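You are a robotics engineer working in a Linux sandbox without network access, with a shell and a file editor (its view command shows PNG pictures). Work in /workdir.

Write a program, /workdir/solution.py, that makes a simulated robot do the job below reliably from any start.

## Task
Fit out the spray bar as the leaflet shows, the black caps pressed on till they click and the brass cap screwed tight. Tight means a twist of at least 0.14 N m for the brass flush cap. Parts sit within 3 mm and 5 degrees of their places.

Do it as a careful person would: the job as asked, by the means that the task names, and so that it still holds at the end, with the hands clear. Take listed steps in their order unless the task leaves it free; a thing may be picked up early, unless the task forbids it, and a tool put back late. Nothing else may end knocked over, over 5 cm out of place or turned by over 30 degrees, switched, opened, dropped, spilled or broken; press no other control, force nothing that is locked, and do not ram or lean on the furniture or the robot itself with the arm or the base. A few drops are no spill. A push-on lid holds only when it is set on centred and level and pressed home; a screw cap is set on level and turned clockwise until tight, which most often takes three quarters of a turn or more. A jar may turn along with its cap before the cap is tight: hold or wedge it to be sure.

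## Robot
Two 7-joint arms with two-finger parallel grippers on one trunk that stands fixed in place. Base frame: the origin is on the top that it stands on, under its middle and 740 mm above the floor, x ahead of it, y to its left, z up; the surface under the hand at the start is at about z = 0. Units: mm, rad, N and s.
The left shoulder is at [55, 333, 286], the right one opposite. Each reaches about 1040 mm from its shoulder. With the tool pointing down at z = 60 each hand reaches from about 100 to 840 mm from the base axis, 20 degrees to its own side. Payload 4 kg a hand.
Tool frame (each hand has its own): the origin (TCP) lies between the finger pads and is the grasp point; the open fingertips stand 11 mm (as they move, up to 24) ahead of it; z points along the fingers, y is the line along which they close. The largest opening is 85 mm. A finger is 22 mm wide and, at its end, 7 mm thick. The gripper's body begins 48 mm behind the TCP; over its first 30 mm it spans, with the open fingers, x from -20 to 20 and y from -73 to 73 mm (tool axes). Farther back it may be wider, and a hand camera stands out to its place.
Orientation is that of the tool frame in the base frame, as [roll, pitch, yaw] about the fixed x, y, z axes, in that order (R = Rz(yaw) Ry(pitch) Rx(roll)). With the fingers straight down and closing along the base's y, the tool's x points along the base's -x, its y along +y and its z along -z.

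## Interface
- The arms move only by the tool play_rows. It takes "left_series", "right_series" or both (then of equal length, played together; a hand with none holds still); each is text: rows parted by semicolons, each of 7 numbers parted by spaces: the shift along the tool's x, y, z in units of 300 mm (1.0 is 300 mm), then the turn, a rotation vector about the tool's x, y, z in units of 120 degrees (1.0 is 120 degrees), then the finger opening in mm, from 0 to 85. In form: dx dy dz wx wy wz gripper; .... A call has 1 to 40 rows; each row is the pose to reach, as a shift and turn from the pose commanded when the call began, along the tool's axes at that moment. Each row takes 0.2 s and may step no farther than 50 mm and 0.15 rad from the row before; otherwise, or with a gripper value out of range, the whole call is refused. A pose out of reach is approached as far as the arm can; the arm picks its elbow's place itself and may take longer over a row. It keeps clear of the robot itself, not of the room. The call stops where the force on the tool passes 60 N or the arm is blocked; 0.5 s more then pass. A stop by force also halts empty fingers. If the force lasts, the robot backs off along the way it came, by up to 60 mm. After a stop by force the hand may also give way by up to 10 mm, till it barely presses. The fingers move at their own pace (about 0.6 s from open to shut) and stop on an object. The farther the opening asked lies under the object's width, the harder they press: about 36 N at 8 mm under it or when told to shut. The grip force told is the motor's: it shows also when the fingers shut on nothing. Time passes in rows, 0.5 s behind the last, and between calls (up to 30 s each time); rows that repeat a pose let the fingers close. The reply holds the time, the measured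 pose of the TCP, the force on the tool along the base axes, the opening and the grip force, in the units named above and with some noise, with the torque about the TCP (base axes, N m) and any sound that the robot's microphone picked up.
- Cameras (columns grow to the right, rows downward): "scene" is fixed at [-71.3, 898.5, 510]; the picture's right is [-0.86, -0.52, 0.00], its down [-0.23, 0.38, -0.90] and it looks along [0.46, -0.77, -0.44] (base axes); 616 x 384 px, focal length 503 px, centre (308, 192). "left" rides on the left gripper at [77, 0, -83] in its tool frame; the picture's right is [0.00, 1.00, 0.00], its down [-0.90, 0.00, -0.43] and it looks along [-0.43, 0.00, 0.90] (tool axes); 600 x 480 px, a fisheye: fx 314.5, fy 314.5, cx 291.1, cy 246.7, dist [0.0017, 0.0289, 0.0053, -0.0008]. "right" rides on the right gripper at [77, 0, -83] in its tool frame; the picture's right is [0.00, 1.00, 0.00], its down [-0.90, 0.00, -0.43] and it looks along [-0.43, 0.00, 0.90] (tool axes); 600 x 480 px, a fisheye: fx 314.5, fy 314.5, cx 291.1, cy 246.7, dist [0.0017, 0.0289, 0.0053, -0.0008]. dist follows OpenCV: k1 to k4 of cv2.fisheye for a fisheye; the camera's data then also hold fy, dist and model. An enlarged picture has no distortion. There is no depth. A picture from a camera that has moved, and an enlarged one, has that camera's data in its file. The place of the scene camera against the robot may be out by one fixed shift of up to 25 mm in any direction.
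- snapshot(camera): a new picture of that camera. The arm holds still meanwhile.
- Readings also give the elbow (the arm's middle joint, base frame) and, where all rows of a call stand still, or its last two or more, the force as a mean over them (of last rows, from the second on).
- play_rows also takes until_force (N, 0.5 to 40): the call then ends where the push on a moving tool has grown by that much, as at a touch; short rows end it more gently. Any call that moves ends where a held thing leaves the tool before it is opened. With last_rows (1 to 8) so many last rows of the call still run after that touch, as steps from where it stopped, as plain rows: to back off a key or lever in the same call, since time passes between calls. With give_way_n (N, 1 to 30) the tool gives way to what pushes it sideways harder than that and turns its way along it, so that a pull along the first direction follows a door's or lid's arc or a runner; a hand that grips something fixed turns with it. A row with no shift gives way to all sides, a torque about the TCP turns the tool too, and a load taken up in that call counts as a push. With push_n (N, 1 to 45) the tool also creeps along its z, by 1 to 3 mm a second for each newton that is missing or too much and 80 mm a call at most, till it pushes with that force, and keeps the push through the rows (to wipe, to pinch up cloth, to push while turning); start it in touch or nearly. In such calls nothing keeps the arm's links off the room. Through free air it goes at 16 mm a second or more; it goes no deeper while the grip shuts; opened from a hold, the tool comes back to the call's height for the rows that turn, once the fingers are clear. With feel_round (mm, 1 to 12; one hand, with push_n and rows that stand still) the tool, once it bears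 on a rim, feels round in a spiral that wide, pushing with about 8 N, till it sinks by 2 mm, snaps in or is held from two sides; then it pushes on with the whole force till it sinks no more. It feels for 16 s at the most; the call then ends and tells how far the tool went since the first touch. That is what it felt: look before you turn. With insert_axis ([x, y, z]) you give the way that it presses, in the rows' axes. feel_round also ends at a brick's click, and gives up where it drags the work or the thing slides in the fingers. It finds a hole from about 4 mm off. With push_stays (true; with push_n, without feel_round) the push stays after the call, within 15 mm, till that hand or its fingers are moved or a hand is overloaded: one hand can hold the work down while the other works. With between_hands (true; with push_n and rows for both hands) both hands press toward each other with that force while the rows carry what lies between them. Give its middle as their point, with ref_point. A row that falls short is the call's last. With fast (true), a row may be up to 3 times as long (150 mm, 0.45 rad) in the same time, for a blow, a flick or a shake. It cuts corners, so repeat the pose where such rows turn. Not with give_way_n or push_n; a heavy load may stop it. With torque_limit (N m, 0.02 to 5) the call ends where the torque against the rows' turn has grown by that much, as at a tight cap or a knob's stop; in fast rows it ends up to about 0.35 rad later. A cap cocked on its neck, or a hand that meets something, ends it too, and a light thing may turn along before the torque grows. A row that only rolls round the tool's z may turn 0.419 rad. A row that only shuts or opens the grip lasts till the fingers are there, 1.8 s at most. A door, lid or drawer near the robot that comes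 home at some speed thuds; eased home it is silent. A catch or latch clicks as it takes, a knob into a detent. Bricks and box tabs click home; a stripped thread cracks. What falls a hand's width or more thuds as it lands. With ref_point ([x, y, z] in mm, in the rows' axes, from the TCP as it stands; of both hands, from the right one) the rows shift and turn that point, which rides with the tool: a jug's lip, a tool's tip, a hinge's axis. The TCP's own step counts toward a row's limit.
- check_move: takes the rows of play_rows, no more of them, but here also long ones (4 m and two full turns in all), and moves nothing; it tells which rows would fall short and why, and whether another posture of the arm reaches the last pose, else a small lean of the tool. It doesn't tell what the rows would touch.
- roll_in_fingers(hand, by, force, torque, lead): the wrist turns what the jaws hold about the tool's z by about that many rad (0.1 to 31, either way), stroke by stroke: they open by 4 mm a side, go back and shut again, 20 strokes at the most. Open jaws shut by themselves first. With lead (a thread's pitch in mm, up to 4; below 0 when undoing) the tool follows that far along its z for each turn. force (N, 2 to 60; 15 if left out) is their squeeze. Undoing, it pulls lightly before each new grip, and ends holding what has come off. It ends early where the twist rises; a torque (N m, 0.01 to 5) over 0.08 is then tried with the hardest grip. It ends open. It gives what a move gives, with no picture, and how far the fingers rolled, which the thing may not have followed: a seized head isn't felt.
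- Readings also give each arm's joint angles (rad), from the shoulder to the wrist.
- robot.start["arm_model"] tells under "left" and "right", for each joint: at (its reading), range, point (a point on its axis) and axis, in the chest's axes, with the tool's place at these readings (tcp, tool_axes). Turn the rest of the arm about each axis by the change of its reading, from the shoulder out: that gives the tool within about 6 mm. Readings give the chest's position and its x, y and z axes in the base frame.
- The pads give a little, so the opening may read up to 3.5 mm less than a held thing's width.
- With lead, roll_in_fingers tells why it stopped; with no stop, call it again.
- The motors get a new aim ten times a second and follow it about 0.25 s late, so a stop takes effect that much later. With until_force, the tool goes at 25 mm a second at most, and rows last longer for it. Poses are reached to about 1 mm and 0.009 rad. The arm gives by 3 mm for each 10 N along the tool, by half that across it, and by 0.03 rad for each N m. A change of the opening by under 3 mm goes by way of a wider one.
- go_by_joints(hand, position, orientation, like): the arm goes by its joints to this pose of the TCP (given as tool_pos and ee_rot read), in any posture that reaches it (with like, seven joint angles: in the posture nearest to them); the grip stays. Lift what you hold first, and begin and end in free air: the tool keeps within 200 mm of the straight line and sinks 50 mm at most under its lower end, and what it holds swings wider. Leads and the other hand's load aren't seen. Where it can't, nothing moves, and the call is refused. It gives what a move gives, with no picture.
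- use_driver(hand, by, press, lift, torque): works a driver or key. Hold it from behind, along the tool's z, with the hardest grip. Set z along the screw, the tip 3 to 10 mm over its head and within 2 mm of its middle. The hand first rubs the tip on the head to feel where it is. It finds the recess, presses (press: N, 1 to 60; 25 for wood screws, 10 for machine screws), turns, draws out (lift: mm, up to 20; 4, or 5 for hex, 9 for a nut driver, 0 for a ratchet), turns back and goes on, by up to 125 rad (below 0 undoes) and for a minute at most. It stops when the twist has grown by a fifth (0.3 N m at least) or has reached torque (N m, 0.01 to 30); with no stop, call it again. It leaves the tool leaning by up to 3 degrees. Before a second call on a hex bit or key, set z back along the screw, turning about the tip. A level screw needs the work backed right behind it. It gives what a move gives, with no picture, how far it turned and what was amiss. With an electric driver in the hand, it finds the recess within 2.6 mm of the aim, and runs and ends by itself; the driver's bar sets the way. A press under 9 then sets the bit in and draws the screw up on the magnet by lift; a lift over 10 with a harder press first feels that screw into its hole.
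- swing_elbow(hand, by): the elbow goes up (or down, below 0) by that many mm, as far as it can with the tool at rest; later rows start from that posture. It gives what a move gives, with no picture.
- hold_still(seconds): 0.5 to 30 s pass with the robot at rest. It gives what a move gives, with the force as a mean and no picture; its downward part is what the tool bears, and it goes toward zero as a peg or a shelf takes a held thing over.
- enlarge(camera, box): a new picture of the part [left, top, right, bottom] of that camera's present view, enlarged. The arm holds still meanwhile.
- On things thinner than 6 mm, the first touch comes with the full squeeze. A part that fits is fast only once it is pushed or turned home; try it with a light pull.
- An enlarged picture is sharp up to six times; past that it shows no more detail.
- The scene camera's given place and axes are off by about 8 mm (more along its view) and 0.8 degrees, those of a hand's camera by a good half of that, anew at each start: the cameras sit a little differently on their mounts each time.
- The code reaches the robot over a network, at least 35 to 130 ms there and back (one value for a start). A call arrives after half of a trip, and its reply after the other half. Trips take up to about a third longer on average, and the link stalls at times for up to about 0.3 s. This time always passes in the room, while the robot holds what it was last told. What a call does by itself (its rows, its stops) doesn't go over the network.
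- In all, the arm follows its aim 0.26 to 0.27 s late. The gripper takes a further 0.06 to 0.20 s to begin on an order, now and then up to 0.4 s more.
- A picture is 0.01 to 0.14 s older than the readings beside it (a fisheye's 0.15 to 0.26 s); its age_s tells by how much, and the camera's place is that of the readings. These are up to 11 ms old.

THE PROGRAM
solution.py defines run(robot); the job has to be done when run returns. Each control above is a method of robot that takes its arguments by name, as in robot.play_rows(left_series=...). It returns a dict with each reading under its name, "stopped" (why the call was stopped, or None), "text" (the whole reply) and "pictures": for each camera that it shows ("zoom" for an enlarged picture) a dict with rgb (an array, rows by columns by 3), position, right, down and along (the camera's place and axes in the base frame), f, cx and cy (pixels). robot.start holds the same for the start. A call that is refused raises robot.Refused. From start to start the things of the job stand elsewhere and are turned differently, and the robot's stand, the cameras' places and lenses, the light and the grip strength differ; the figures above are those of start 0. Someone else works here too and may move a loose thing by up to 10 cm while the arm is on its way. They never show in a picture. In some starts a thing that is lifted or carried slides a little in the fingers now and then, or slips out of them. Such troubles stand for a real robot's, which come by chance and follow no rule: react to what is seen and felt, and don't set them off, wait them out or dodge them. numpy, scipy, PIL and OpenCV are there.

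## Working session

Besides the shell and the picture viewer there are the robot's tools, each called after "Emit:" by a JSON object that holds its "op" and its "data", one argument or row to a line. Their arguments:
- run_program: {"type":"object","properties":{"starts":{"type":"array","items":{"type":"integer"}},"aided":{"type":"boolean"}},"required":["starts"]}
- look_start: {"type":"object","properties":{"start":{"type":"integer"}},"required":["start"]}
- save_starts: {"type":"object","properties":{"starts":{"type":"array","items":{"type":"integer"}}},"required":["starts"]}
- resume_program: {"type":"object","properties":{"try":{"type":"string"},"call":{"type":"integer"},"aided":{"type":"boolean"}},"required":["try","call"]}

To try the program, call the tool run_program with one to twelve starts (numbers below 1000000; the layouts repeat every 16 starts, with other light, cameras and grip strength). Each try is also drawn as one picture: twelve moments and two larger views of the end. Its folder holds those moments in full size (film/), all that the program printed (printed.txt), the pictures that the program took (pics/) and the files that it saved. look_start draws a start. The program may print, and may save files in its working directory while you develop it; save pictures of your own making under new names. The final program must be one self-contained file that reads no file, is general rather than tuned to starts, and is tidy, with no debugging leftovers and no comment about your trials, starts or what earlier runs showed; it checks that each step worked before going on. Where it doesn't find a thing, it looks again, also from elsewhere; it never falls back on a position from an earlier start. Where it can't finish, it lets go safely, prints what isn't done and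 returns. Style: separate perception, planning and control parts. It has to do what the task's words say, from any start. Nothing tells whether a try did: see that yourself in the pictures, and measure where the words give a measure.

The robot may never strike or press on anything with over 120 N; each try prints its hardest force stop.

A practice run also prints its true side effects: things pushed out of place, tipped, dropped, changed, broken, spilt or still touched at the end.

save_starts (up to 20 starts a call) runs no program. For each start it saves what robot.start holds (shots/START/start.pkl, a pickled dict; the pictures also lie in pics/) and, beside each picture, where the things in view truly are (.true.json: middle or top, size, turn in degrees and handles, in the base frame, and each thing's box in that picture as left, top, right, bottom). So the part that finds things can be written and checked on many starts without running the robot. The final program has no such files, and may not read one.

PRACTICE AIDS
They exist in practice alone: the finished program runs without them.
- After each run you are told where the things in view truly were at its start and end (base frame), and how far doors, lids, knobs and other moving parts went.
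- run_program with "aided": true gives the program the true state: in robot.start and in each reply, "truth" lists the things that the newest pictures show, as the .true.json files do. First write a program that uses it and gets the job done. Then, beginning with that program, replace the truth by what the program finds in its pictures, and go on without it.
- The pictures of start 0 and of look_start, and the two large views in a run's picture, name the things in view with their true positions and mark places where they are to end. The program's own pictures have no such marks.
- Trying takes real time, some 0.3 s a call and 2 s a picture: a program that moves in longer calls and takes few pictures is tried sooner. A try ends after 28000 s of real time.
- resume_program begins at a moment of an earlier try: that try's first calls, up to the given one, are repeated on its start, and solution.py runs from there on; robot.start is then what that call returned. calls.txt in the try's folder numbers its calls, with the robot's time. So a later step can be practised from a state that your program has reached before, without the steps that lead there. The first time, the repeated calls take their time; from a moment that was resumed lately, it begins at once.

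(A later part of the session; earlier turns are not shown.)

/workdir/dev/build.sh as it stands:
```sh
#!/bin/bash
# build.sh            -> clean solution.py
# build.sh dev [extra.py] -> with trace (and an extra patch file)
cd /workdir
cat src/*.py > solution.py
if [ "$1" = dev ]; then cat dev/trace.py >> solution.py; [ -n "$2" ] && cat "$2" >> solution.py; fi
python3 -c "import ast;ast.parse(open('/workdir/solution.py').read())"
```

```bash
cd /workdir; awk '$2>150 && $2<260' runs/030_start1002/calls.txt | awk '{printf "%s:%s:%s  ", $1,$2,$4} END {print ""}'; ls runs/030_start1002/pics | grep png | tr '\n' ' '; cat dev/mont.py; cat dev/resume.sh; cat dev/trace.py
```

```text
100:150.9:play_rows  101:152.0:play_rows  102:152.1:enlarge  103:152.3:check_move  104:156.0:play_rows  105:156.2:check_move  106:158.2:play_rows  107:158.4:snapshot  108:159.5:enlarge  109:160.6:check_move  110:162.1:play_rows  111:162.2:enlarge  112:165.1:play_rows  113:166.3:play_rows  114:166.4:enlarge  115:167.6:play_rows  116:168.0:check_move  117:170.5:play_rows  118:170.6:enlarge  119:171.8:play_rows  120:172.7:play_rows  121:173.5:play_rows  122:176.2:play_rows  123:177.6:play_rows  124:178.7:play_rows  125:178.8:enlarge  126:179.1:check_move  127:182.9:play_rows  128:183.0:snapshot  129:184.2:enlarge  130:185.0:check_move  131:188.4:play_rows  132:188.6:enlarge  133:191.4:play_rows  134:193.1:play_rows  135:194.2:play_rows  136:195.3:play_rows  137:196.9:play_rows  138:198.4:play_rows  139:199.9:swing_elbow  140:200.0:check_move  141:204.5:play_rows  142:204.7:snapshot  143:206.1:swing_elbow  144:206.2:check_move  145:208.5:play_rows  146:208.7:snapshot  147:209.5:enlarge  148:210.3:check_move  149:214.0:play_rows  150:214.1:enlarge  151:217.1:play_rows  152:218.4:play_rows  153:218.6:enlarge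  154:219.6:play_rows  155:220.9:play_rows  156:222.5:play_rows  157:224.0:play_rows  158:224.1:snapshot  159:227.6:swing_elbow  160:227.8:check_move  161:231.0:play_rows  162:231.2:snapshot  163:233.5:play_rows  164:234.9:play_rows  165:235.1:snapshot  166:236.5:swing_elbow  167:236.7:check_move  168:238.8:play_rows  169:239.0:snapshot  170:240.4:enlarge  171:242.4:check_move  172:244.7:play_rows  173:244.8:enlarge  174:247.6:play_rows  175:248.8:play_rows  176:249.9:play_rows  177:250.4:check_move  178:251.9:play_rows  179:255.4:play_rows  180:256.6:play_rows  181:257.9:play_rows  182:258.1:check_move  183:259.5:play_rows  184:259.7:snapshot  
000_left.png 000_right.png 000_scene.png 010_left.png 013_left.png 017_left.png 022_right.png 026_right.png 029_right.png 033_zoom.png 038_zoom.png 042_zoom.png 045_zoom.png 049_zoom.png 055_zoom.png 059_zoom.png 062_zoom.png 065_zoom.png 069_zoom.png 073_left.png 074_zoom.png 084_zoom.png 088_zoom.png 093_zoom.png 099_zoom.png 102_right.png 103_zoom.png 106_zoom.png 110_zoom.png 115_zoom.png 123_zoom.png 128_left.png 129_zoom.png 133_zoom.png 136_zoom.png 141_zoom.png 148_zoom.png 152_left.png 153_zoom.png 156_zoom.png 168_left.png 172_left.png 173_zoom.png 176_zoom.png 180_zoom.png 185_left.png 190_left.png 193_left.png 197_left.png 198_zoom.png 202_zoom.png 214_left.png 215_zoom.png 218_zoom.png 221_zoom.png 226_zoom.png 234_zoom.png 237_left.png 240_left.png 243_left.png 249_right.png 252_right.png 255_right.png 259_zoom.png 262_right.png 265_right.png 268_right.png 275_left.png 278_left.png 281_left.png 284_zoom.png 287_left.png 291_left.png 294_left.png 299_right.png 302_right.png 305_right.png 309_zoom.png 312_right.png 315_right.png 318_right.png 323_left.png 326_left.png 329_left.png 333_zoom.png import sys, numpy as np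, cv2
def mont(files, out, cols=3, size=600, rot=False):
    ims=[]
    for f in files:
        im=cv2.imread(f) if isinstance(f,str) else f
        if rot: im=im[::-1,::-1].copy()
        s=size/max(im.shape[:2]); im=cv2.resize(im,None,fx=s,fy=s,interpolation=cv2.INTER_CUBIC if s>1 else cv2.INTER_AREA)
        if isinstance(f,str): cv2.putText(im,f.split('/')[-1][:-4],(4,16),0,0.5,(0,255,255),1)
        ims.append(im)
    H=max(i.shape[0] for i in ims); W=max(i.shape[1] for i in ims)
    rows=(len(ims)+cols-1)//cols
    o=np.zeros((rows*H,cols*W,3),np.uint8)
    for k,i in enumerate(ims): o[k//cols*H:k//cols*H+i.shape[0],k%cols*W:k%cols*W+i.shape[1]]=i
    cv2.imwrite(out,o)
if __name__=='__main__':
    a=sys.argv[1:]; mont(a[4:],a[0],int(a[1]),int(a[2]),a[3]=='r')
#!/bin/bash
# resume.sh RUN FIRST LAST [extra.py] : builds a solution.py that goes on from that step of the run
cd /workdir; dev/build.sh dev dev/x_resume.py
python3 - "$@" >> solution.py <<'P'
import sys,base64,pickle
run,a,b=sys.argv[1:4]; blob=open(f'runs/{run}/state_{a}.pkl','rb').read()
print(f'STATE={base64.b64encode(blob)!r}\nFIRST,LAST={a},{b}')
sys.stderr.write('call %d\n'%pickle.loads(blob)['n'])
P
[ -n "$4" ] && cat "$4" >> solution.py; true


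# ---- dev trace ----
import pickle, time, traceback
np.set_printoptions(precision=2, suppress=True, linewidth=200)
REC, LOG = [], []
def say(*a): LOG.append(' '.join(str(x) for x in a))
_print = print
def print(*a):
    say('!!', *a); _print(*a)
class Recorder:
    def __init__(s, robot):
        s.robot, s.start, s.Refused, s.n, s.t, s.pics = robot, robot.start, robot.Refused, 0, 0, 0
    def __getattr__(s, name):
        def call(**kw):
            s.n += 1
            try: r = getattr(s.robot, name)(**kw)
            except s.Refused as e:
                REC.append((name, kw, str(e))); say(s.n, name, 'REFUSED', e); raise
            q = dict(r)
            if r.get('pictures'):
                q['pictures'] = {k: dict(v, rgb=cv2.imencode('.png', v['rgb'])[1]) for k, v in r['pictures'].items()}
            REC.append((name, kw, q)); s.t = r.get('t', s.t)
            h = 'left' if 'left_series' in kw or kw.get('hand') == 'left' else 'right'
            if name == 'check_move':
                if 'fall short' in r['text']: say(s.n, '    check', r['text'][:200])
            elif name in ('snapshot', 'enlarge'): say(s.n, '   ', name, kw)
            else:
                rows = kw.get(h+'_series', '').split(';')
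                p = Pose.of(r[h+'_tool_pos'], Rotation.from_euler('xyz', r[h+'_ee_rot']).as_matrix())
                extra = {k: v for k, v in r.items() if not k.startswith(('left_', 'right_', 'chest', 'text', 'truth', 'pictures')) and 'allow a turn' not in k and not k.startswith('stopped in') and v is not None and k != 't'}
                say(s.n, '  t=%.1f' % s.t, name[:4], h[0], len(rows), {k: v for k, v in kw.items() if not k.endswith('series') and k not in ('like','orientation','position','hand')} or '', p.position.round(1), np.degrees(p.angles).round(1),
                    'F', r[h+'_force'], 'T', r[h+'_wrist_torque'], 'w', r[h+'_grip_width'], r[h+'_grip_force'], 'q', np.round(r[h+'_joint angles'], 1), {k: (v[11:17]+v[v.find('):')+1:][:26] if k=='stopped' else v) for k, v in extra.items()} or '')
            return r
        return call
Part.__repr__ = lambda p: '%s%s%s' % (p.kind, p.foot.round(1), p.axis.round(2))
Pose.__repr__ = lambda p: '%s%s' % (p.position.round(1), np.degrees(p.angles).round(0))
Bar.__repr__ = lambda b: 'Bar%s %.4f' % (b.origin[:2].round(2), b.bearing)
def traced(name, show=lambda a, r: r):
    f = globals()[name]
    def g(*a, **k):
        t = time.process_time(); r = f(*a, **k); say('     ', name, show(a, r), '%.1fs' % (time.process_time()-t)); return r
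    globals()[name] = g
for n in ('locate', 'fit_on_port', 'find_bar', 'find_leaflet', 'find_far_edge', 'find_racks', 'orient_bar'): traced(n)
traced('calibrate', lambda a, r: (r[0]*[1, 1, 1, 1e3, 1e3, 1e3], r[1], round(r[2], 2)))
traced('fit_held_part', lambda a, r: 'q %.2f shift %s tilt %s' % (r.quality, (r.part.foot-a[1].foot) @ a[0].tool_rotation, (r.part.axis-a[1].axis) @ a[0].tool_rotation))
def traced_method(cls, name, before=None, after=None):
    f = getattr(cls, name)
    def g(self, *a, **k):
        if before: say('>', name, before(self, a))
        t = time.process_time(); r = f(self, *a, **k)
        if after: say('<', name, after(self, r), '%.1fs' % (time.process_time()-t))
        return r
    g.__name__ = name; setattr(cls, name, g)
traced_method(Scene, 'survey', None, lambda s, r: (s.table.vertices[::2, :2].round().tolist(), sorted((p.kind, *map(int, p.foot[:2].round())) for p in s.loose)))
traced_method(Job, 'examine', lambda s, a: (a[0], a[1].hand))
traced_method(Job, 'plan', None, lambda s, r: (r[0].arm.hand, r[0].grasp, r[0].placing))
traced_method(Job, 'seat', lambda s, a: (a[0].held, a[1], s.scene.bars[a[0].hand].port(a[1].port), a[0].offset))
traced_method(Job, 'screw', lambda s, a: a[1], lambda s, r: r)
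traced_method(Job, 'search', lambda s, a: a[0])
traced_method(Job, 'put_down', lambda s, a: '')
BAR={}
_si=Scene.__init__
def _i(s): _si(s); s.bars=BAR
Scene.__init__=_i
traced('gauge_held_part', lambda a, r: 'excess %.1f' % r[1])
_run = run
def run(robot):
    t = time.time(); rec = Recorder(robot)
    try: _run(rec)
    except Exception: print(traceback.format_exc())
    finally:
        _print('sim %.0f s, real %.0f s, cpu %.0f s, calls %d' % (rec.t, time.time()-t, time.process_time(), rec.n))
        open('log.txt', 'w').write('\n'.join(LOG)+'\n')
        blob = pickle.dumps((dict(robot.start), REC))
        for i in range(0, len(blob), 25000000): open('rec.%02d' % (i//25000000), 'wb').write(blob[i:i+25000000])

_let_go = Arm.let_go
def let_go(self, opening):
    if self.held is not None:
        p = self.pose.to_room(self.held)
        k = min(range(6), key=lambda k: np.linalg.norm((BAR[self.hand].port(k)-p.foot)[:2]))
        say('  LETGO', self.hand, p.kind, k, 'foot-port', (p.foot-BAR[self.hand].port(k, 0)).round(1), 'F', self.read('force'), 'yaw', round(np.degrees(self.pose.yaw)), 'lean', round(np.degrees(self.pose.lean)))
    _let_go(self, opening)
Arm.let_go = let_go

def _save_state(job, name):
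    sc = job.scene
    state = dict(n=job.robot.n, active=job.active.hand, bars={h: (*b.origin[:2], b.bearing) for h, b in sc.bars.items()},
                 mounts={h: a.camera.mount for h, a in job.arms.items()}, tints={h: a.camera.table_tints for h, a in job.arms.items()},
                 lens={h: (a.camera.lens, a.camera.size) for h, a in job.arms.items()}, grips={h: a.grip for h, a in job.arms.items()},
                 offsets={h: a.offset for h, a in job.arms.items()}, readings={k: v for k, v in job.active.readings.items() if k.startswith(('left_', 'right_'))},
                 leaflet=sc.leaflet, table=sc.table.vertices if sc.table else None, wall=[w.vertices for w in sc.wall], racks=sc.racks,
                 loose=[(p.kind, p.foot, p.axis, e) for p, e in sc.loose.items()], fitted=[[p.kind for p in s] for s in sc.fitted])
    pickle.dump(state, open('state_%s.pkl' % name, 'wb')); say('STATE', name, 'after call', job.robot.n)
_do_step = Job.do_step
def do_step(self, step):
    import os
    if not os.path.exists('state_%d.pkl' % STEPS.index(step)): _save_state(self, str(STEPS.index(step)))
    _do_step(self, step)
Job.do_step = do_step
```

```bash
cd /workdir; sed -n 1,330p src/3_planning.py
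```

```text
# ======================================================================================
# Planning: reach, clear ways, holds on a part and poses to look from
# ======================================================================================

UPPER_ARM, FOREARM, WRIST = 421.0, 314.0, 309.5
POINTING_DOWN = np.diag([-1.0, 1.0, -1.0])
ROW_SHIFT, ROW_TURN = 45.0, 0.13
MOST_LEAN = np.radians(68)


class Pose:
    """A pose of the tool. With no lean it points down; a positive lean lifts the camera's side."""

    def __init__(self, position, yaw, lean=0.0, roll=0.0):
        self.position, self.angles = np.array(position, float), np.array([yaw, lean, roll], float)
        self.yaw, self.lean = yaw, lean
        self.rotation = Rotation.from_euler("ZYX", self.angles).as_matrix() @ POINTING_DOWN
        self.wrist = self.position - self.rotation[:, 2] * WRIST

    @classmethod
    def of(cls, position, rotation):
        return cls(position, *Rotation.from_matrix(rotation @ POINTING_DOWN).as_euler("ZYX"))

    @classmethod
    def putting(cls, tool_point, point, yaw, lean=0.0):
        """The pose that brings a point of the tool frame to a point of the room."""
        return cls(point - cls(point, yaw, lean).rotation @ tool_point, yaw, lean)

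    def shifted(self, shift):
        return Pose(self.position + shift, *self.angles)

    def raised(self, by):
        return self.shifted(UP * by)

    def at_height(self, z):
        return self.raised(z - self.position[2])

    def angle_to(self, other):
        return Rotation.from_matrix(self.rotation.T @ other.rotation).magnitude()

    def to_room(self, part):
        return part.moved(self.rotation, self.position)

    def to_tool(self, part):
        return part.moved(self.rotation.T, -self.position @ self.rotation)


def cheapest(options, surcharge):
    """Yields the options (cost, thing) by cost plus surcharge, working out few of the surcharges."""
    ready = []
    for order, (cost, thing) in enumerate(sorted(options, key=lambda option: option[0])):
        while ready and ready[0][0] <= cost:
            yield heapq.heappop(ready)[2]
        extra = surcharge(thing)
        if np.isfinite(extra):
            heapq.heappush(ready, (cost + extra, order, thing))
    while ready:
        yield heapq.heappop(ready)[2]


# ---- Reach ----

Posture = namedtuple("Posture", "span bearing bend pitch twist forearm")


def posture(hand, pose):
    """The arm with its elbow up: its span and bearing from shoulder to wrist; the wrist's bend and how
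    much of it is downward, for below 0 the wrist may flip; the hand's twist, which is 0 at the stop
    of the last joint; and the way that the forearm points."""
    reach = pose.wrist - SHOULDERS[hand]
    span, bearing = np.linalg.norm(reach), bearing_of(reach)
    inner = np.arccos(np.clip((span ** 2 + FOREARM ** 2 - UPPER_ARM ** 2) / (2 * span * FOREARM), -1, 1))
    slope = np.arcsin(reach[2] / span) - inner
    forearm, across = level(bearing) * np.cos(slope) + UP * np.sin(slope), level(bearing + np.pi / 2)
    x, y, z = pose.rotation.T
    pitch = np.cross(forearm, z) @ across
    hinge = np.cross(forearm, z) * np.sign(pitch) + 0.3 * across
    bend, twist = np.arccos(np.clip(forearm @ z, -1, 1)), np.arctan2(-hinge @ x, hinge @ y)
    return Posture(span, bearing, bend, pitch, twist, forearm)


def slack(hand, pose):
    """How far the pose is from the arm's limits: below 0 is out of reach, 1 is at ease."""
    span, bearing, bend, _, twist, _ = posture(hand, pose)
    return min((span - 246) / 40, (725 - span) / 50, (2.0 - bend) / 0.3, (abs(twist) - 0.15) / 0.5,
               (2.5 - SIDE[hand] * bearing) / 0.6, (1.8 + SIDE[hand] * bearing) / 0.5, 1.0)


def strain(hand, *poses, least_slack=0.12):
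    """The cost of working at these poses."""
    least = min(slack(hand, pose) for pose in poses)
    if least < least_slack:
        return np.inf
    flipping = 4 * max(0.0, 0.25 - min(posture(hand, pose).pitch for pose in poses))
    crossing_over = max(0.0, -SIDE[hand] * poses[0].wrist[1] - 150) / 200
    return 0.8 * (1 - least) ** 2 + flipping + crossing_over


def wound_yaw(hand, pose):
    """The pose's yaw, with the whole turns that keep the last joint within its range."""
    _, bearing, _, _, twist, _ = posture(hand, pose)
    near = bearing + SIDE[hand] * (SIDE[hand] * twist % (2 * np.pi))
    return near + wrap(pose.yaw - near)


def remoteness(a, b):
    """About how far the hand's body moves between two poses."""
    return np.linalg.norm(a.position - b.position) + 100 * a.angle_to(b)


def turning(hand, start, goal):
    return abs(wound_yaw(hand, goal) - wound_yaw(hand, start))


def hand_for(point, busy):
    """The hand on the point's side; near the middle, the one that is busy already."""
    return busy if abs(point[1]) < 130 else "left" if point[1] > 0 else "right"


# ---- Clearance ----

def skin(block, spacing):
    """Points on the faces of a block given by its corners."""
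    points = []
    for a, b, c in block[ConvexHull(block).simplices]:
        count = int(max(np.linalg.norm(b - a), np.linalg.norm(c - a), np.linalg.norm(c - b)) / spacing) + 1
        shares = [(i, j) for i in range(count + 1) for j in range(count + 1 - i)]
        points.append(a + np.array(shares) / count @ [b - a, c - a])
    points = np.vstack([block] + points)
    return points[np.unique(np.round(points / (0.6 * spacing)), axis=0, return_index=True)[1]]


@lru_cache(maxsize=None)
def hand_skin(opening):
    return np.vstack([skin(block, 8) for block in finger_blocks(opening)] + [skin(block, 22) for block in HAND_BLOCKS])


def tool_skin(opening, held=None):
    points = hand_skin(round(opening))
    return points if held is None else np.vstack([points, held.solid.vertices])


FOREARM_SKIN = lathe([(46, -back) for back in range(0, 270, 30)] + [(60, -280), (60, -340)], 10)


def clearance(hand, pose, points, solids, enough=15.0):
    """The gap between the solids and the forearm or points of the tool frame; far below 0 if these reach the table."""
    points = points @ pose.rotation.T + pose.position
    if points[:, 2].min() < 0.3:
        return -10.0
    points = np.vstack([points, FOREARM_SKIN @ frame_along(posture(hand, pose).forearm).T + pose.wrist])
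    gap, low, high = enough, points.min(0) - enough, points.max(0) + enough
    for solid in solids:
        if (solid.low < high).all() and (solid.high > low).all():
            near = points[points[:, 2] < solid.high[2] + enough]
            near = near[((near > solid.low - enough) & (near < solid.high + enough)).all(1)]
            if len(near):
                gap = min(gap, solid.distance(near).min())
    return gap


def effort(hand, poses, openings, solids, least_gap, least_slack=0.12):
    """The cost of reaching the poses and of how closely the hand passes things there."""
    cost, gap = strain(hand, *poses, least_slack=least_slack), np.inf
    for pose, opening in product(poses, openings) if np.isfinite(cost) else ():
        gap = min(gap, clearance(hand, pose, tool_skin(opening), solids))
        if gap < least_gap:
            return np.inf
    return cost + crowding(gap - least_gap)


def crowding(spare):
    return np.inf if spare < 0 else 1.2 * max(0.0, 1 - spare / 9) ** 2


# ---- Ways ----

def in_rows(curve, shift=ROW_SHIFT):
    """Poses along a curve, a function of 0..1, spaced closely enough to be played as rows."""
    coarse = [curve(s) for s in np.linspace(0, 1, 9)]
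    steps = [max(np.linalg.norm(b.position - a.position) / shift, a.angle_to(b) / ROW_TURN)
             for a, b in zip(coarse, coarse[1:])]
    count = max(1, int(np.ceil(8 * max(steps))))
    return [curve(i / count) for i in range(1, count + 1)]


def line(start, goal, shift=ROW_SHIFT, whole_turn=None):
    """The straight way, turning the short way unless the yaw's whole change is given."""
    change = wrap(goal.angles - start.angles)
    if whole_turn is not None:
        change[0] = whole_turn
    return in_rows(lambda s: Pose(start.position + s * (goal.position - start.position),
                                  *(start.angles + s * change)), shift)


def rolled(start, angle, step):
    """The start, and poses that roll the tool about its own axis from there."""
    angles = np.linspace(0, angle, int(np.ceil(abs(angle) / step)) + 1)
    return [Pose.of(start.position, start.rotation @ about_z(a)) for a in angles]


def beeline(hand, start, goal):
    return line(start, goal, whole_turn=wound_yaw(hand, goal) - wound_yaw(hand, start))


def arc(hand, start, goal, upright=False):
    """The way on which the wrist swings round the shoulder; if upright, with no lean in its middle half."""
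    def polar(pose):
        x, y, _ = pose.wrist - SHOULDERS[hand]
        return np.r_[np.hypot(x, y), np.arctan2(y, x), pose.position[2], wound_yaw(hand, pose), pose.angles[1:]]

    first, last = polar(start), polar(goal)

    def curve(s):
        radius, bearing, z, *angles = first + s * (last - first)
        if upright:
            angles[1] = start.lean * max(1 - 4 * s, 0) + goal.lean * max(4 * s - 3, 0)
        wrist = SHOULDERS[hand] + radius * level(bearing)
        return Pose(wrist + Pose(wrist, *angles).rotation[:, 2] * WRIST, *angles).at_height(z)

    return in_rows(curve)


def plain_ways(hand, start, goal, points, solids):
    """Yields clear ways within reach, the low and straight ones first. They pass things more
    closely than usual only over the start and the goal, and no more closely than these do."""
    ends = [(pose.position[:2], clearance(hand, pose, points, solids)) for pose in (start, goal)]
    ease = min(slack(hand, start), slack(hand, goal), 0.1) - 0.02
    pitch = min(posture(hand, start).pitch, posture(hand, goal).pitch, 0.2) - 0.08

    def is_clear(pose):
        least = min(gap + 0.1 * np.linalg.norm(pose.position[:2] - spot) for spot, gap in ends)
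        return clearance(hand, pose, points, solids) > min(least, 13.0) - 1.0

    routes = [beeline, arc] + ([partial(arc, upright=True)] if max(abs(start.lean), abs(goal.lean)) > 0.3 else [])
    top = max(start.position[2], goal.position[2])
    for height in (None, top, top + 6, top + 25, top + 60, top + 110, top + 170, max(top + 10, 360.0)):
        first, last = (start, goal) if height is None else (start.at_height(height), goal.at_height(height))
        for route in routes:
            way = route(hand, first, last)
            if first.position[2] > start.position[2] + 1:
                way = line(start, first, 35) + way
            if last.position[2] > goal.position[2] + 1:
                way = way + [last] + line(last, goal, 35)
            if all(slack(hand, pose) > ease and posture(hand, pose).pitch > pitch for pose in way) and \
                    all(is_clear(pose) for pose in with_halves([start] + way)):
                yield way


def ways(hand, start, goal, points, solids, routes=()):
    """Yields the lowest of the ways by the routes, each a list of poses to pass; then the plain
    ways; and last those that go round by a pose beside the start or the goal."""
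    def is_free(stop, least_gap=13.0):
        return slack(hand, stop) > 0.15 and clearance(hand, stop, points, solids) > least_gap - 1

    def through(stops):
        way = []
        for a, b in zip([start] + stops, stops + [goal]):
            leg = next(plain_ways(hand, a, b, points, solids), None)
            if leg is None:
                return
            way += leg
        yield way

    by_routes = [way for stops in routes if all(map(is_free, stops)) for way in through(stops)]
    yield from sorted(by_routes, key=lambda way: sum(pose.position[2] - start.position[2] + 10 for pose in way))[:1]
    yield from plain_ways(hand, start, goal, points, solids)
    detours = [(end, end.shifted(reach * level(bearing) + 20 * UP))
               for reach in (100, 240) for end in (start, goal) for bearing in np.arange(8) * np.pi / 4]
    detours = [stop for end, stop in detours if is_free(stop, max(13.0, clearance(hand, end, points, solids)))]
    detours.sort(key=lambda stop: sum(np.linalg.norm(stop.position - end.position) for end in (start, goal)))
    for stop in detours[:12]:
        yield from through([stop])


def with_halves(way):
    for a, b in zip(way, way[1:]):
        yield Pose((a.position + b.position) / 2, *(a.angles + wrap(b.angles - a.angles) / 2))
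        yield b


# ---- Holding a part and putting it down ----

Grasp = namedtuple("Grasp", "hand pose held width opening way_out")
Placing = namedtuple("Placing", "pose port")
OVER_GRASP, OVER_ENTRY, CARRYING_HEIGHT, BESIDE_BAR = 35.0, 10.0, 45.0, 75.0


def swing(held):
    """The lean of the tool at which a held part stands upright."""
    return np.arctan2(held.axis[0], -held.axis[2])


def centred(held):
    """A part in the tool frame as the shut pads leave it: midway between them."""
    return Part(held.kind, held.foot * [1, 0, 1], held.axis * [1, 0, 1])


def is_square(held):
    """Whether a held part lies flat between the pads, not askew."""
    return abs(held.axis[1]) < 0.05


def free_length(held, width):
    """How far a held part's foot stands out from between the pads."""
    heights = np.arange(0, held.shape.length, 0.1)
    x, _, z = (held.foot + heights[:, None] * held.axis).T
    return heights[((np.abs(x) <= PAD_HALF_WIDTH) & (z <= fingertip(width))).argmax()]


def catching_height(held, width):
    """The height of its foot at which a held part can be let go. Pads that hold a tip by its
    flange stop on the strainer, and the tip has to drop the rest of the way."""
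    seat = SEATS[held.shape]
    return seat.entry - 1.5 if held.shape is TIP and free_length(held, width) < 6 else seat.caught


def lay_pads(kind, lean, axis, band, aside, direct):
    """How the pads best lie on a band of a resting part, whose axis is given in the tool frame:
    the cost and the part in that frame, or None. A direct grip leaves the part's foot free."""
    radius, low, high = band
    shape, tip, up = SHAPES[kind], fingertip(2 * radius), Pose(UP, 0, lean).rotation[2]
    middles = corners(np.arange(-12, 12.1, 0.5), (0,), tip + np.arange(-20, 6.1, 0.5))
    feet = middles - axis * (low + high) / 2

    def depth_on_pads(heights, offsets):
        marks = feet[:, None] + (axis * heights[:, None] + np.cross([0, 1, 0], axis) * offsets[:, None])
        return np.minimum(PAD_HALF_WIDTH - np.abs(marks[..., 0]), tip - marks[..., 2])
```

```bash
cd /workdir; sed -n 330,630p src/3_planning.py
```

```text
        return np.minimum(PAD_HALF_WIDTH - np.abs(marks[..., 0]), tip - marks[..., 2])

    heights = np.linspace(low, high, 19)
    contact = (depth_on_pads(heights, 0 * heights) >= 2).mean(1) * (high - low)
    shallow = np.maximum(4.5 - depth_on_pads(heights, 0 * heights).max(1), 0)
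    pad_corners = corners((-PAD_HALF_WIDTH, PAD_HALF_WIDTH), (0,), (tip,))[None] - feet[:, None]
    overhang = np.maximum(low - (pad_corners @ axis).min(1), 0)
    floor = (Part(kind, np.zeros(3), axis).surface @ up).min()
    allowed = (contact >= min(4.0, 0.95 * (high - low))) & ((pad_corners @ up).min(1) > floor + 1.4)
    for wide, height in shape.profile[shape.profile[:, 0] > radius + 1]:
        offsets = np.linspace(-1, 1, 9) * np.sqrt(wide ** 2 - radius ** 2)
        allowed &= depth_on_pads(np.full(9, height), offsets).max(1) < -1.5
    if direct:
        allowed &= depth_on_pads(np.linspace(0, 2.3, 5), np.zeros(5)).max(1) < 0
    if not allowed.any():
        return None
    off_centre = 0.03 * np.abs(middles[:, 0] - aside) + 0.04 * abs(aside)
    cost = 0.04 * (13 - contact) + 0.4 * shallow + 0.06 * overhang + off_centre
    best = np.where(allowed, cost, np.inf).argmin()
    return cost[best], Part(kind, feet[best], axis)


def stands_straight(part):
    return abs(part.axis[2]) > np.cos(0.03)


@lru_cache(maxsize=None)
def holds(kind, tilt, direct):
    """Grips on a part that tilts so far from upright towards the tool's heading, each as
    (cost, the tool's lean, the part in the tool frame, its width)."""
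    shape, found = SHAPES[kind], []
    for lean in np.radians(np.arange(-40, 61, 10)):
        axis = (level(0) * np.sin(tilt) + UP * np.cos(tilt)) @ Pose(UP, 0, lean).rotation
        leans = np.abs([lean, np.arctan2(axis[0], -axis[2])])
        if direct and leans[1] > MOST_LEAN:
            continue
        for band in shape.bands + ([] if direct else shape.spare_bands):
            for aside in (0, -5, 5):
                laid = lay_pads(kind, lean, axis, band, aside, direct)
                if laid is not None and not any(np.allclose(laid[1].foot, grip[2].foot) for grip in found):
                    found.append((laid[0] + 0.3 * leans.sum() + 0.6 * leans @ leans, lean, laid[1], 2 * band[0]))
    return found


def square_grips(part, heading, direct):
    """Yields (cost, pose, held part, width) with the pads flat on the part. Direct ones let it be stood upright."""
    if stands_straight(part):
        yaws = np.radians(np.arange(0, 360, 15)) + heading
    else:
        yaws = bearing_of(part.axis) + np.array([0, np.pi])
    for yaw in yaws:
        tilt = round(np.arctan2(part.axis @ level(yaw), part.axis[2]), 2)
        for cost, lean, held, width in holds(part.kind, tilt, direct):
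            yield cost, Pose.putting(held.middle, part.middle, yaw, lean), held, width


def skew_grips(part):
    """Yields the like for pinches across a lying part's corners, which serve only to get it out of a tight spot."""
    body = part.surface
    for skew in np.radians(np.r_[20:161:10, 200:341:10]) if abs(part.axis[2]) < 0.5 else ():
        yaw = bearing_of(part.axis) + skew
        closing = level(yaw + np.pi / 2)
        ends = body[[(body @ closing).argmin(), (body @ closing).argmax()]]
        width = (ends[1] - ends[0]) @ closing
        for lean, aside in product(np.radians([0, -12, 12, -25, 25, -38, 38, 52]), range(-9, 10, 3)):
            tip = ends.mean(0) + aside * level(yaw)
            tip[2] = part.lowest() + 2.0 + PAD_HALF_WIDTH * abs(np.sin(lean))
            pose = Pose.putting(UP * fingertip(width), tip, yaw, lean)
            x, _, z = ((ends - pose.position) @ pose.rotation).T
            bite = min(PAD_HALF_WIDTH - np.abs(x).max(), fingertip(width) - z.max())
            if bite > 0.5:
                yield abs(np.cos(skew)) + abs(lean) + 0.2 * max(4 - bite, 0), pose, pose.to_tool(part), width


def grasps(part, grips, poses_now, busy, solids, failed):
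    """Yields the grips that either hand can take, the best first, but none like those that have failed.

    The hand comes and goes straight up or, if it leans, along its fingers. The pads may go as deep
    into a solid as the part seems to, for the thing itself can't be there.
    """
    least_gap = np.clip(1 + min(solid.distance(part.surface).min() for solid in solids), -2.5, 0.5)
    options = [(cost + tight + slanting + 0.4 * (hand != busy), Grasp(hand, pose, held, width, width + room, way_out))
               for cost, pose, held, width in grips for room, tight in ((14, 0), (7, 0.3)) for hand in SIDE
               for way_out, slanting in [(UP, 0), (-pose.rotation[:, 2], 0.6)][:1 + (abs(pose.lean) > 0.3)]]

    def surcharge(grasp):
        poses = [backed_off(grasp, by) for by in (0, OVER_GRASP, 80)]
        cost = effort(grasp.hand, poses, (grasp.opening, grasp.width), solids, least_gap)
        if np.isinf(cost):
            return cost
        if least_gap < 0.5:
            points = tool_skin(grasp.opening)
            behind_pads = points[points[:, 2] < fingertip(grasp.opening) - PAD_LENGTH]
            cost += crowding(min(clearance(grasp.hand, pose, behind_pads, solids) for pose in poses) - 0.5)
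        line_of_sight = np.linspace(grasp.held.middle, CAMERA_PLACE, 16)[4:]
        hidden = clearance(grasp.hand, grasp.pose, line_of_sight, solids) < 6
        return cost + 0.8 * hidden + 0.05 * turning(grasp.hand, poses_now[grasp.hand], grasp.pose)

    return (grasp for grasp in cheapest(options, surcharge) if not any(is_like(grasp, other) for other in failed))


def backed_off(grasp, by):
    return grasp.pose.shifted(grasp.way_out * by)


def is_like(grasp, other):
    near = np.linalg.norm(grasp.pose.position - other.pose.position) < 12
    return grasp.hand == other.hand and near and grasp.pose.angle_to(other.pose) < 0.3


def grasp_on(grasp, part):
    """The grasp's pose, moved on to the part as it has now been located."""
    yaw = grasp.pose.yaw
    if not stands_straight(part):
        yaw += wrap(2 * (bearing_of(part.axis) - bearing_of(grasp.pose.to_room(grasp.held).axis))) / 2
    return Pose.putting(grasp.held.middle, part.middle, yaw, grasp.pose.lean)


def over_entry(pose, held):
    """The pose from which the held part is lowered on to its seat."""
    seat = SEATS[held.shape]
    return pose.raised(seat.clear - seat.rest + OVER_ENTRY)


def low_routes(start, goal, held, bar):
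    """Routes to a port: the straight one, and those that keep a held part low along a side of the bar,
    so that it can't fall far if it slips."""
    across, routes = level(bar.bearing + np.pi / 2), [[]]
    offset, height = (start.to_room(held).foot - bar.origin) @ across, goal.to_room(held).foot[2]
    for lane in (-BESIDE_BAR, BESIDE_BAR):
        beside_port = goal.shifted(across * lane + UP * (CARRYING_HEIGHT - height))
        routes += [[beside_port], [start.shifted(across * (lane - offset)), beside_port]]
    return routes


def placings(hand, held, width, now, scene, ports, but_part=None, ahead=False):
    """Yields ways to set a held part on one of the ports, best with the fingers either side of the bar.
    Planning ahead, it leaves room for the part to sit a little differently in the fingers."""
    bar, lean, options = scene.bars[hand], swing(held), []
    least_gap, least_slack = (2.0, 0.18) if ahead else (0.8, 0.05)
    for port in ports if abs(lean) < MOST_LEAN + 0.15 else ():
        for angle in np.radians(np.arange(0, 360, 15)):
            pose = Pose.putting(held.foot, bar.port(port, SEATS[held.shape].rest), bar.bearing + angle, lean)
            cost = 0.5 * abs(np.sin(angle)) + 0.04 * turning(hand, now, pose)
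            options.append((cost + 0.001 * np.linalg.norm(pose.position - now.position), Placing(pose, port)))

    def surcharge(placing):
        poses = [placing.pose, over_entry(placing.pose, held), placing.pose.raised(70)]
        return effort(hand, poses, (width + 9,), scene.solids(but_part, placing.port), least_gap, least_slack)

    return cheapest(options, surcharge)


def direct_tasks(part, poses_now, busy, scene, ports, but_part, failed=()):
    """Yields grasps on the part, each with a placing on one of the ports."""
    hopeless = set()
    grips = square_grips(part, poses_now[busy].yaw, direct=True)
    for grasp in islice(grasps(part, grips, poses_now, busy, scene.solids(but_part), failed), 80):
        if (grasp.hand, grasp.held) not in hopeless:
            onward = placings(grasp.hand, grasp.held, grasp.width, grasp.pose, scene, ports, but_part, ahead=True)
            placing = next(onward, None)
            if placing is None:
                hopeless.add((grasp.hand, grasp.held))
            else:
                yield grasp, placing


def free_spots(hand, near, scene, solids, count):
    """Places on the table with room around them, well apart, each with its cost."""
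    spots = corners(np.arange(120, 661, 30), SIDE[hand] * np.arange(-150, 661, 30), (10,))
    reach = np.linalg.norm((spots - SHOULDERS[hand])[:, :2], axis=1)
    room = np.min([solid.distance(spots) for solid in solids], axis=0)
    if scene.table is not None:
        room = np.minimum(room, -scene.table.distance(spots) - 40)
    costs = 0.015 * np.maximum(100 - room, 0) + 0.001 * np.linalg.norm(spots - near, axis=1)
    costs[(reach < 280) | (reach > 620) | (room < 35)] = np.inf
    for _ in range(count):
        best = costs.argmin()
        if np.isfinite(costs[best]):
            yield costs[best], spots[best]
        costs[np.linalg.norm(spots - spots[best], axis=1) < 80] = np.inf


def layings(hand, held, width, now, scene, ports=(), but_part=None):
    """Yields ways to put a held part down in a free place, upright if it can be. With ports, only
    those after which it can be taken straight to one of them."""
    solids, on_its_side = scene.solids(but_part), np.pi / 2 - held.shape.lying[0]
    leans = [(wrap(swing(held) + tilt), tilt != 0) for tilt in (0, on_its_side, -on_its_side)]
    options = []
    for lean, lying in leans if is_square(held) else [(now.lean, True)]:
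        level_pose = Pose(np.zeros(3), 0, lean)
        laid = level_pose.to_room(held)
        under = max(laid.lowest() + 1 - (tool_skin(width) @ level_pose.rotation[2]).min(), 0)
        if abs(lean) > MOST_LEAN or under > (8 if lying else 2):
            continue
        for spot_cost, spot in free_spots(hand, now.position, scene, solids, 14):
            for yaw in np.radians(np.arange(0, 360, 30)):
                pose = Pose.putting(held.middle, np.r_[spot[:2], laid.middle[2] - laid.lowest()], yaw, lean)
                cost = spot_cost + 2 * lying + 0.1 * under + 0.05 * turning(hand, now, pose)
                options.append((cost, (Placing(pose.raised(under), None), pose.to_room(held))))

    def surcharge(option):
        placing, part = option
        cost = effort(hand, [placing.pose, placing.pose.raised(60)], (width + 12,), solids, 5)
        for rolled_by in (-0.12, 0.12) if ports and np.isfinite(cost) else ():
            spin, poses = about_z(rolled_by), dict.fromkeys(SIDE, placing.pose)
            laid = part.moved(spin, part.middle - spin @ part.middle)
            grasp, onward = next(direct_tasks(laid, poses, hand, scene, ports, but_part), (None, None))
            if grasp is None:
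                return np.inf
            cost += 0.5 * (strain(grasp.hand, grasp.pose) + strain(grasp.hand, onward.pose))
        return cost

    return (placing for placing, _ in cheapest(options, surcharge))


def tasks(part, poses_now, busy, scene, ports, failed=()):
    """Yields (grasp, placing): those that bring the part on to a port, then those that put it down in a better way."""
    yield from islice(direct_tasks(part, poses_now, busy, scene, ports, part, failed), 12)
    for grips in (square_grips(part, poses_now[busy].yaw, direct=False), skew_grips(part)):
        tried = set()
        for grasp in islice(grasps(part, grips, poses_now, busy, scene.solids(part), failed), 60):
            if (grasp.hand, grasp.held) not in tried and len(tried) < 10:
                tried.add((grasp.hand, grasp.held))
                placing = next(layings(grasp.hand, grasp.held, grasp.width, grasp.pose, scene, ports, part), None)
                if placing is not None:
                    yield grasp, placing


STROKE, SCREWING_OPENING = 1.7, 2 * FLUSH_CAP.radius + 8


def screwing_poses(hand, scene):
    """Yields poses from which a clockwise stroke on the flush cap stays clear of its neighbour."""
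    bar, options = scene.bars[hand], []
    for across in (bar.bearing, bar.bearing + np.pi):
        for off in np.radians([0, -8, 8]):
            z = SEATS[FLUSH_CAP].rest + 2 + fingertip(2 * FLUSH_CAP.radius)
            options.append((abs(off), Pose(bar.port(FLUSH_PORT, z), across + off + STROKE / 2)))
    solids = scene.solids(but_port=FLUSH_PORT)

    def surcharge(start):
        stroke = [Pose(start.position, start.yaw - angle) for angle in np.linspace(0, STROKE, 10)]
        if turning(hand, stroke[0], stroke[-1]) > np.pi:
            return np.inf
        return effort(hand, stroke, (SCREWING_OPENING,), solids, 1.0)

    return cheapest(options, surcharge)


# ---- Poses to look from ----

CRUISING_HEIGHT = 380.0


def home(hand, wall):
    """A high pose out of the other arm's way and well off the wall."""
    side = SIDE[hand]
    poses = [Pose(SHOULDERS[hand] + radius * level(side * bearing), side * np.pi / 2).at_height(CRUISING_HEIGHT)
             for bearing in (0.35, 0, -0.35, -0.7) for radius in (330, 240)]
    return max(poses, key=lambda pose: clearance(hand, pose, tool_skin(85), wall, 60))


def survey_poses(hand, round_, wall):
    """High poses whose wide pictures cover this hand's half of the table; each round has others."""
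    x, shift, turned = [(380, 0, 0.0), (270, 110, 0.5), (480, 50, -0.4)][round_ % 3]
    side, poses = SIDE[hand], []
    for y in (500, 260, 20):
        options = [Pose([x + forward, side * (y + shift), 340], side * (np.pi / 2 + turned))
                   for forward in (0, 50, -100)]
        poses += [pose for pose in options
                  if slack(hand, pose) > 0.2 and clearance(hand, pose, tool_skin(85), wall, 50) >= 50][:1]
    return poses


def viewpoints(hand, point, now, solids, height, over, yaws=None):
    """Yields poses from which the camera sees the point. It lies `height` ahead of the TCP and
    `over` towards the camera's side."""
    options = []
    for yaw in now.yaw + np.radians(np.arange(0, 360, 20)) if yaws is None else yaws:
        for lean in np.radians([0, -12, 12, -24, 24, -36, 36]):
            for share in (1.0, 0.5, 0.0):
                pose = Pose.putting(np.array([over * share, 0, height]), point, yaw, lean)
                cost = 1.5 * abs(lean) + 0.5 * (1 - share) + 0.08 * turning(hand, now, pose)
                options.append((cost, pose))
    return cheapest(options, lambda pose: effort(hand, [pose], (85,), solids, 5))


def calibration_sights(bar):
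    """What a hand looks at to calibrate its camera: (point, height, over, yaws), far and near,
    from across the bar and from both its ends."""
    spread = np.radians([0, -20, 20])
    across = np.r_[bar.bearing + np.pi / 2 + spread, bar.bearing - np.pi / 2 + spread]
    return [(bar.port(2.5), 190, 60, across), (bar.port(1.2), 50, 0, bar.bearing + spread),
            (bar.port(0.6), 70, 30, across), (bar.port(4.2), 70, 30, across),
            (bar.port(3.7), 50, 0, bar.bearing + np.pi + spread)]
```

```bash
cd /workdir; P=runs/030_start1002/pics; python3 dev/mont.py view/m1.png 4 400 n $P/152_left.png $P/153_zoom.png $P/156_zoom.png $P/168_left.png $P/172_left.png $P/173_zoom.png $P/176_zoom.png $P/180_zoom.png $P/185_left.png $P/190_left.png $P/193_left.png $P/197_left.png; ls runs/030_start1002/film
```

```text
00_0s.png
01_29s.png
02_51s.png
03_78s.png
04_97s.png
05_126s.png
06_152s.png
07_193s.png
08_231s.png
09_286s.png
10_337s.png
11_411s.png
```

View /workdir/view/m1.png

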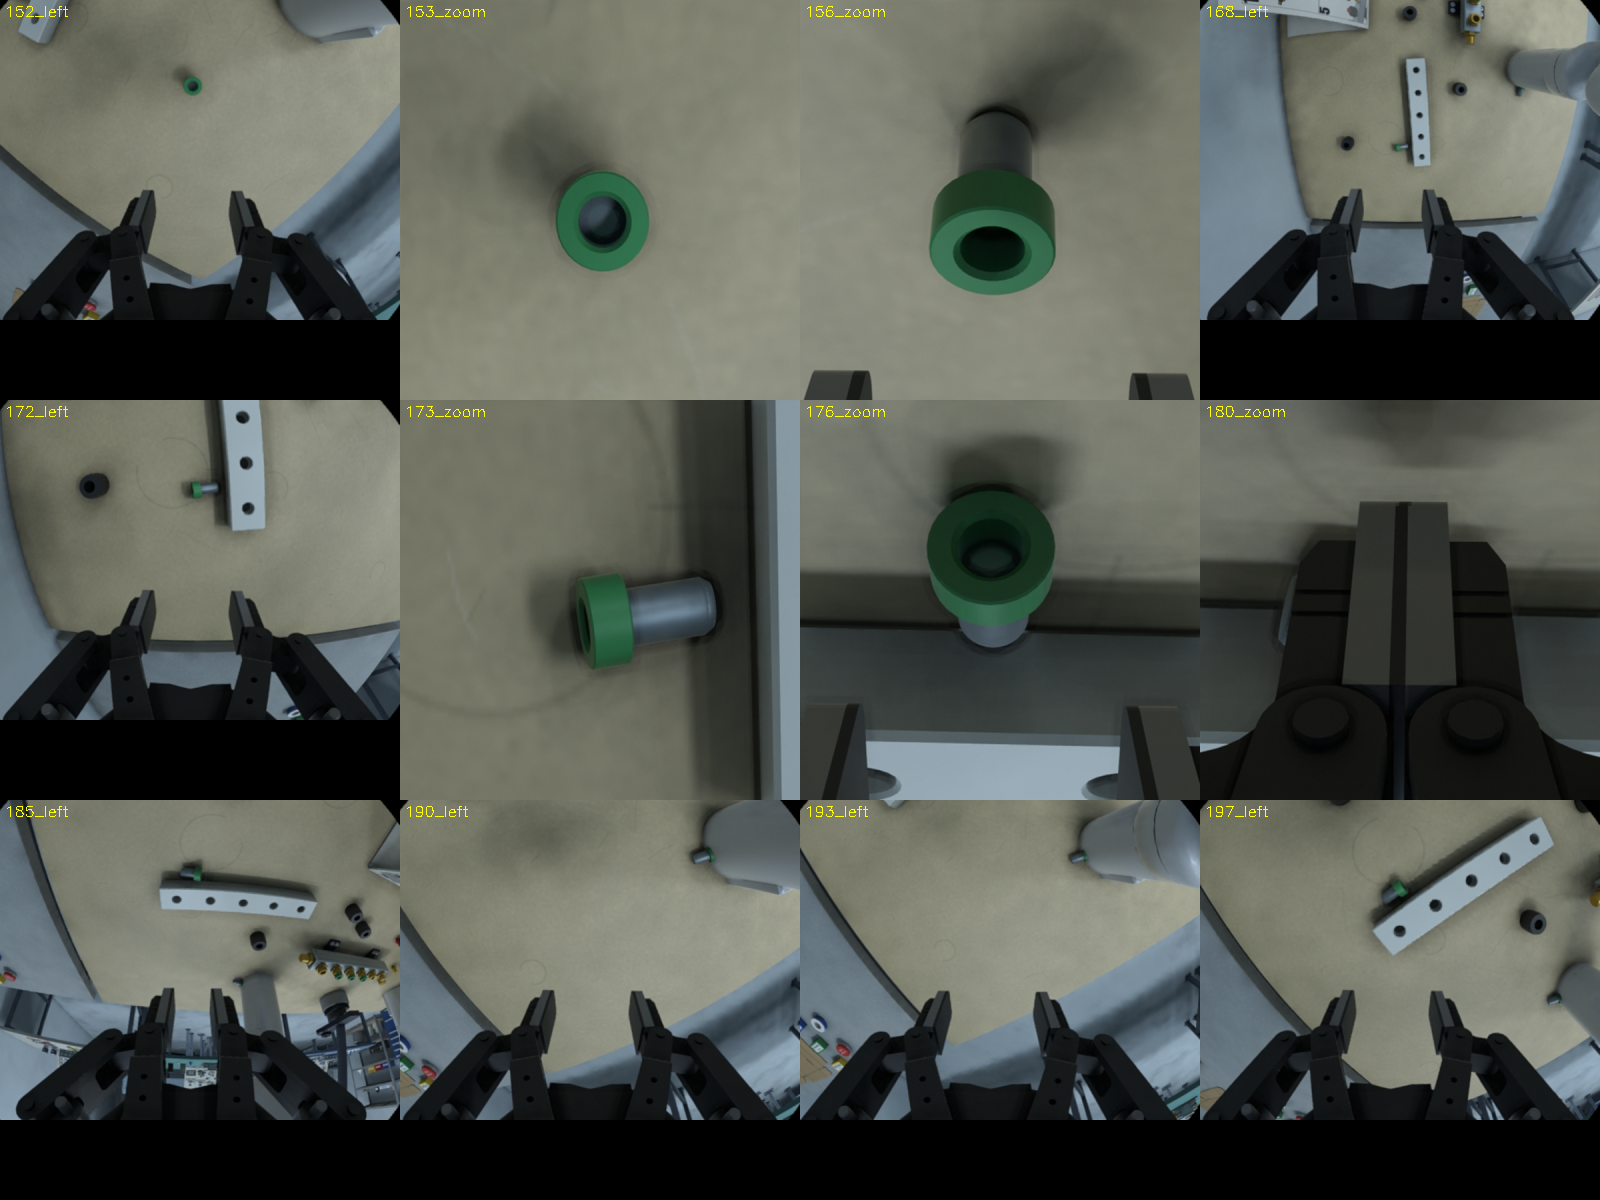

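```bash
cd /workdir; dev/build.sh dev; tail -2 solution.py
```

```text
    _do_step(self, step)
Job.do_step = do_step
```

Emit:
{"op": "run_program", "data": {
  "starts": [1002]
}}

```text
start 1002: the program ran to its end; ended at 776 s after 531 calls; force stops 0; side effects: none; picture: runs/031_start1002/film.png
truly, at the start (base frame, mm): nozzle strainer middle [162.0, 282.0, 15.0], turned 124.0 degrees; red nozzle tip middle [217.0, -153.0, 13.0], turned -109.0 degrees; nozzle strainer middle [375.0, 108.0, 15.0], turned -99.0 degrees; blue nozzle tip middle [383.0, 46.0, 13.0], turned 152.0 degrees; nozzle strainer middle [94.0, 513.0, 15.0], turned -77.0 degrees; yellow nozzle tip middle [204.0, -110.0, 13.0], turned 149.0 degrees; nozzle strainer middle [354.0, 540.0, 8.0], turned -72.0 degrees; blue nozzle tip middle [384.0, -271.0, 13.0], turned 157.0 degrees; nozzle strainer middle [314.0, 285.0, 15.0], turned 128.0 degrees; red nozzle tip middle [308.0, 12.0, 13.0], turned -31.0 degrees; quick cap middle [342.0, 234.0, 13.0], turned -146.0 degrees; quick cap middle [226.0, 397.0, 13.0], turned 116.0 degrees; quick cap middle [484.0, 531.0, 13.0], turned 88.0 degrees; quick cap middle [311.0, 173.0, 13.0], turned -10.0 degrees; quick cap middle [178.0, 89.0, 13.0], turned 169.0 degrees; brass flush cap middle [132.0, -132.0, 11.0], turned -44.0 degrees
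truly, at the end (base frame, mm): red nozzle tip middle [215.0, 246.0, 79.0], turned 76.0 degrees; blue nozzle tip middle [215.0, 108.0, 79.0], turned -163.0 degrees; yellow nozzle tip middle [215.0, 153.0, 79.0], turned 149.0 degrees; blue nozzle tip middle [215.0, 199.0, 79.0], turned -111.0 degrees; red nozzle tip middle [214.0, 61.0, 79.0], turned 50.0 degrees; quick cap middle [215.0, 153.0, 67.0], turned -146.0 degrees; quick cap middle [215.0, 199.0, 67.0], turned 27.0 degrees; quick cap middle [215.0, 245.0, 67.0], turned 117.0 degrees; quick cap middle [215.0, 107.0, 67.0], turned -11.0 degrees; quick cap middle [215.0, 61.0, 67.0], turned 78.0 degrees; brass flush cap middle [215.0, 15.0, 65.0], turned -27.0 degrees; strainer holder middle [317.0, 459.0, 12.0], turned -84.0 degrees
Trying again: the fingers missed the strainer
Trying again: the fingers missed the strainer
The spray bar is fitted out; the brass cap took a twist of 0.25 N m.
sim 776 s, real 946 s, cpu 111 s, calls 531
```

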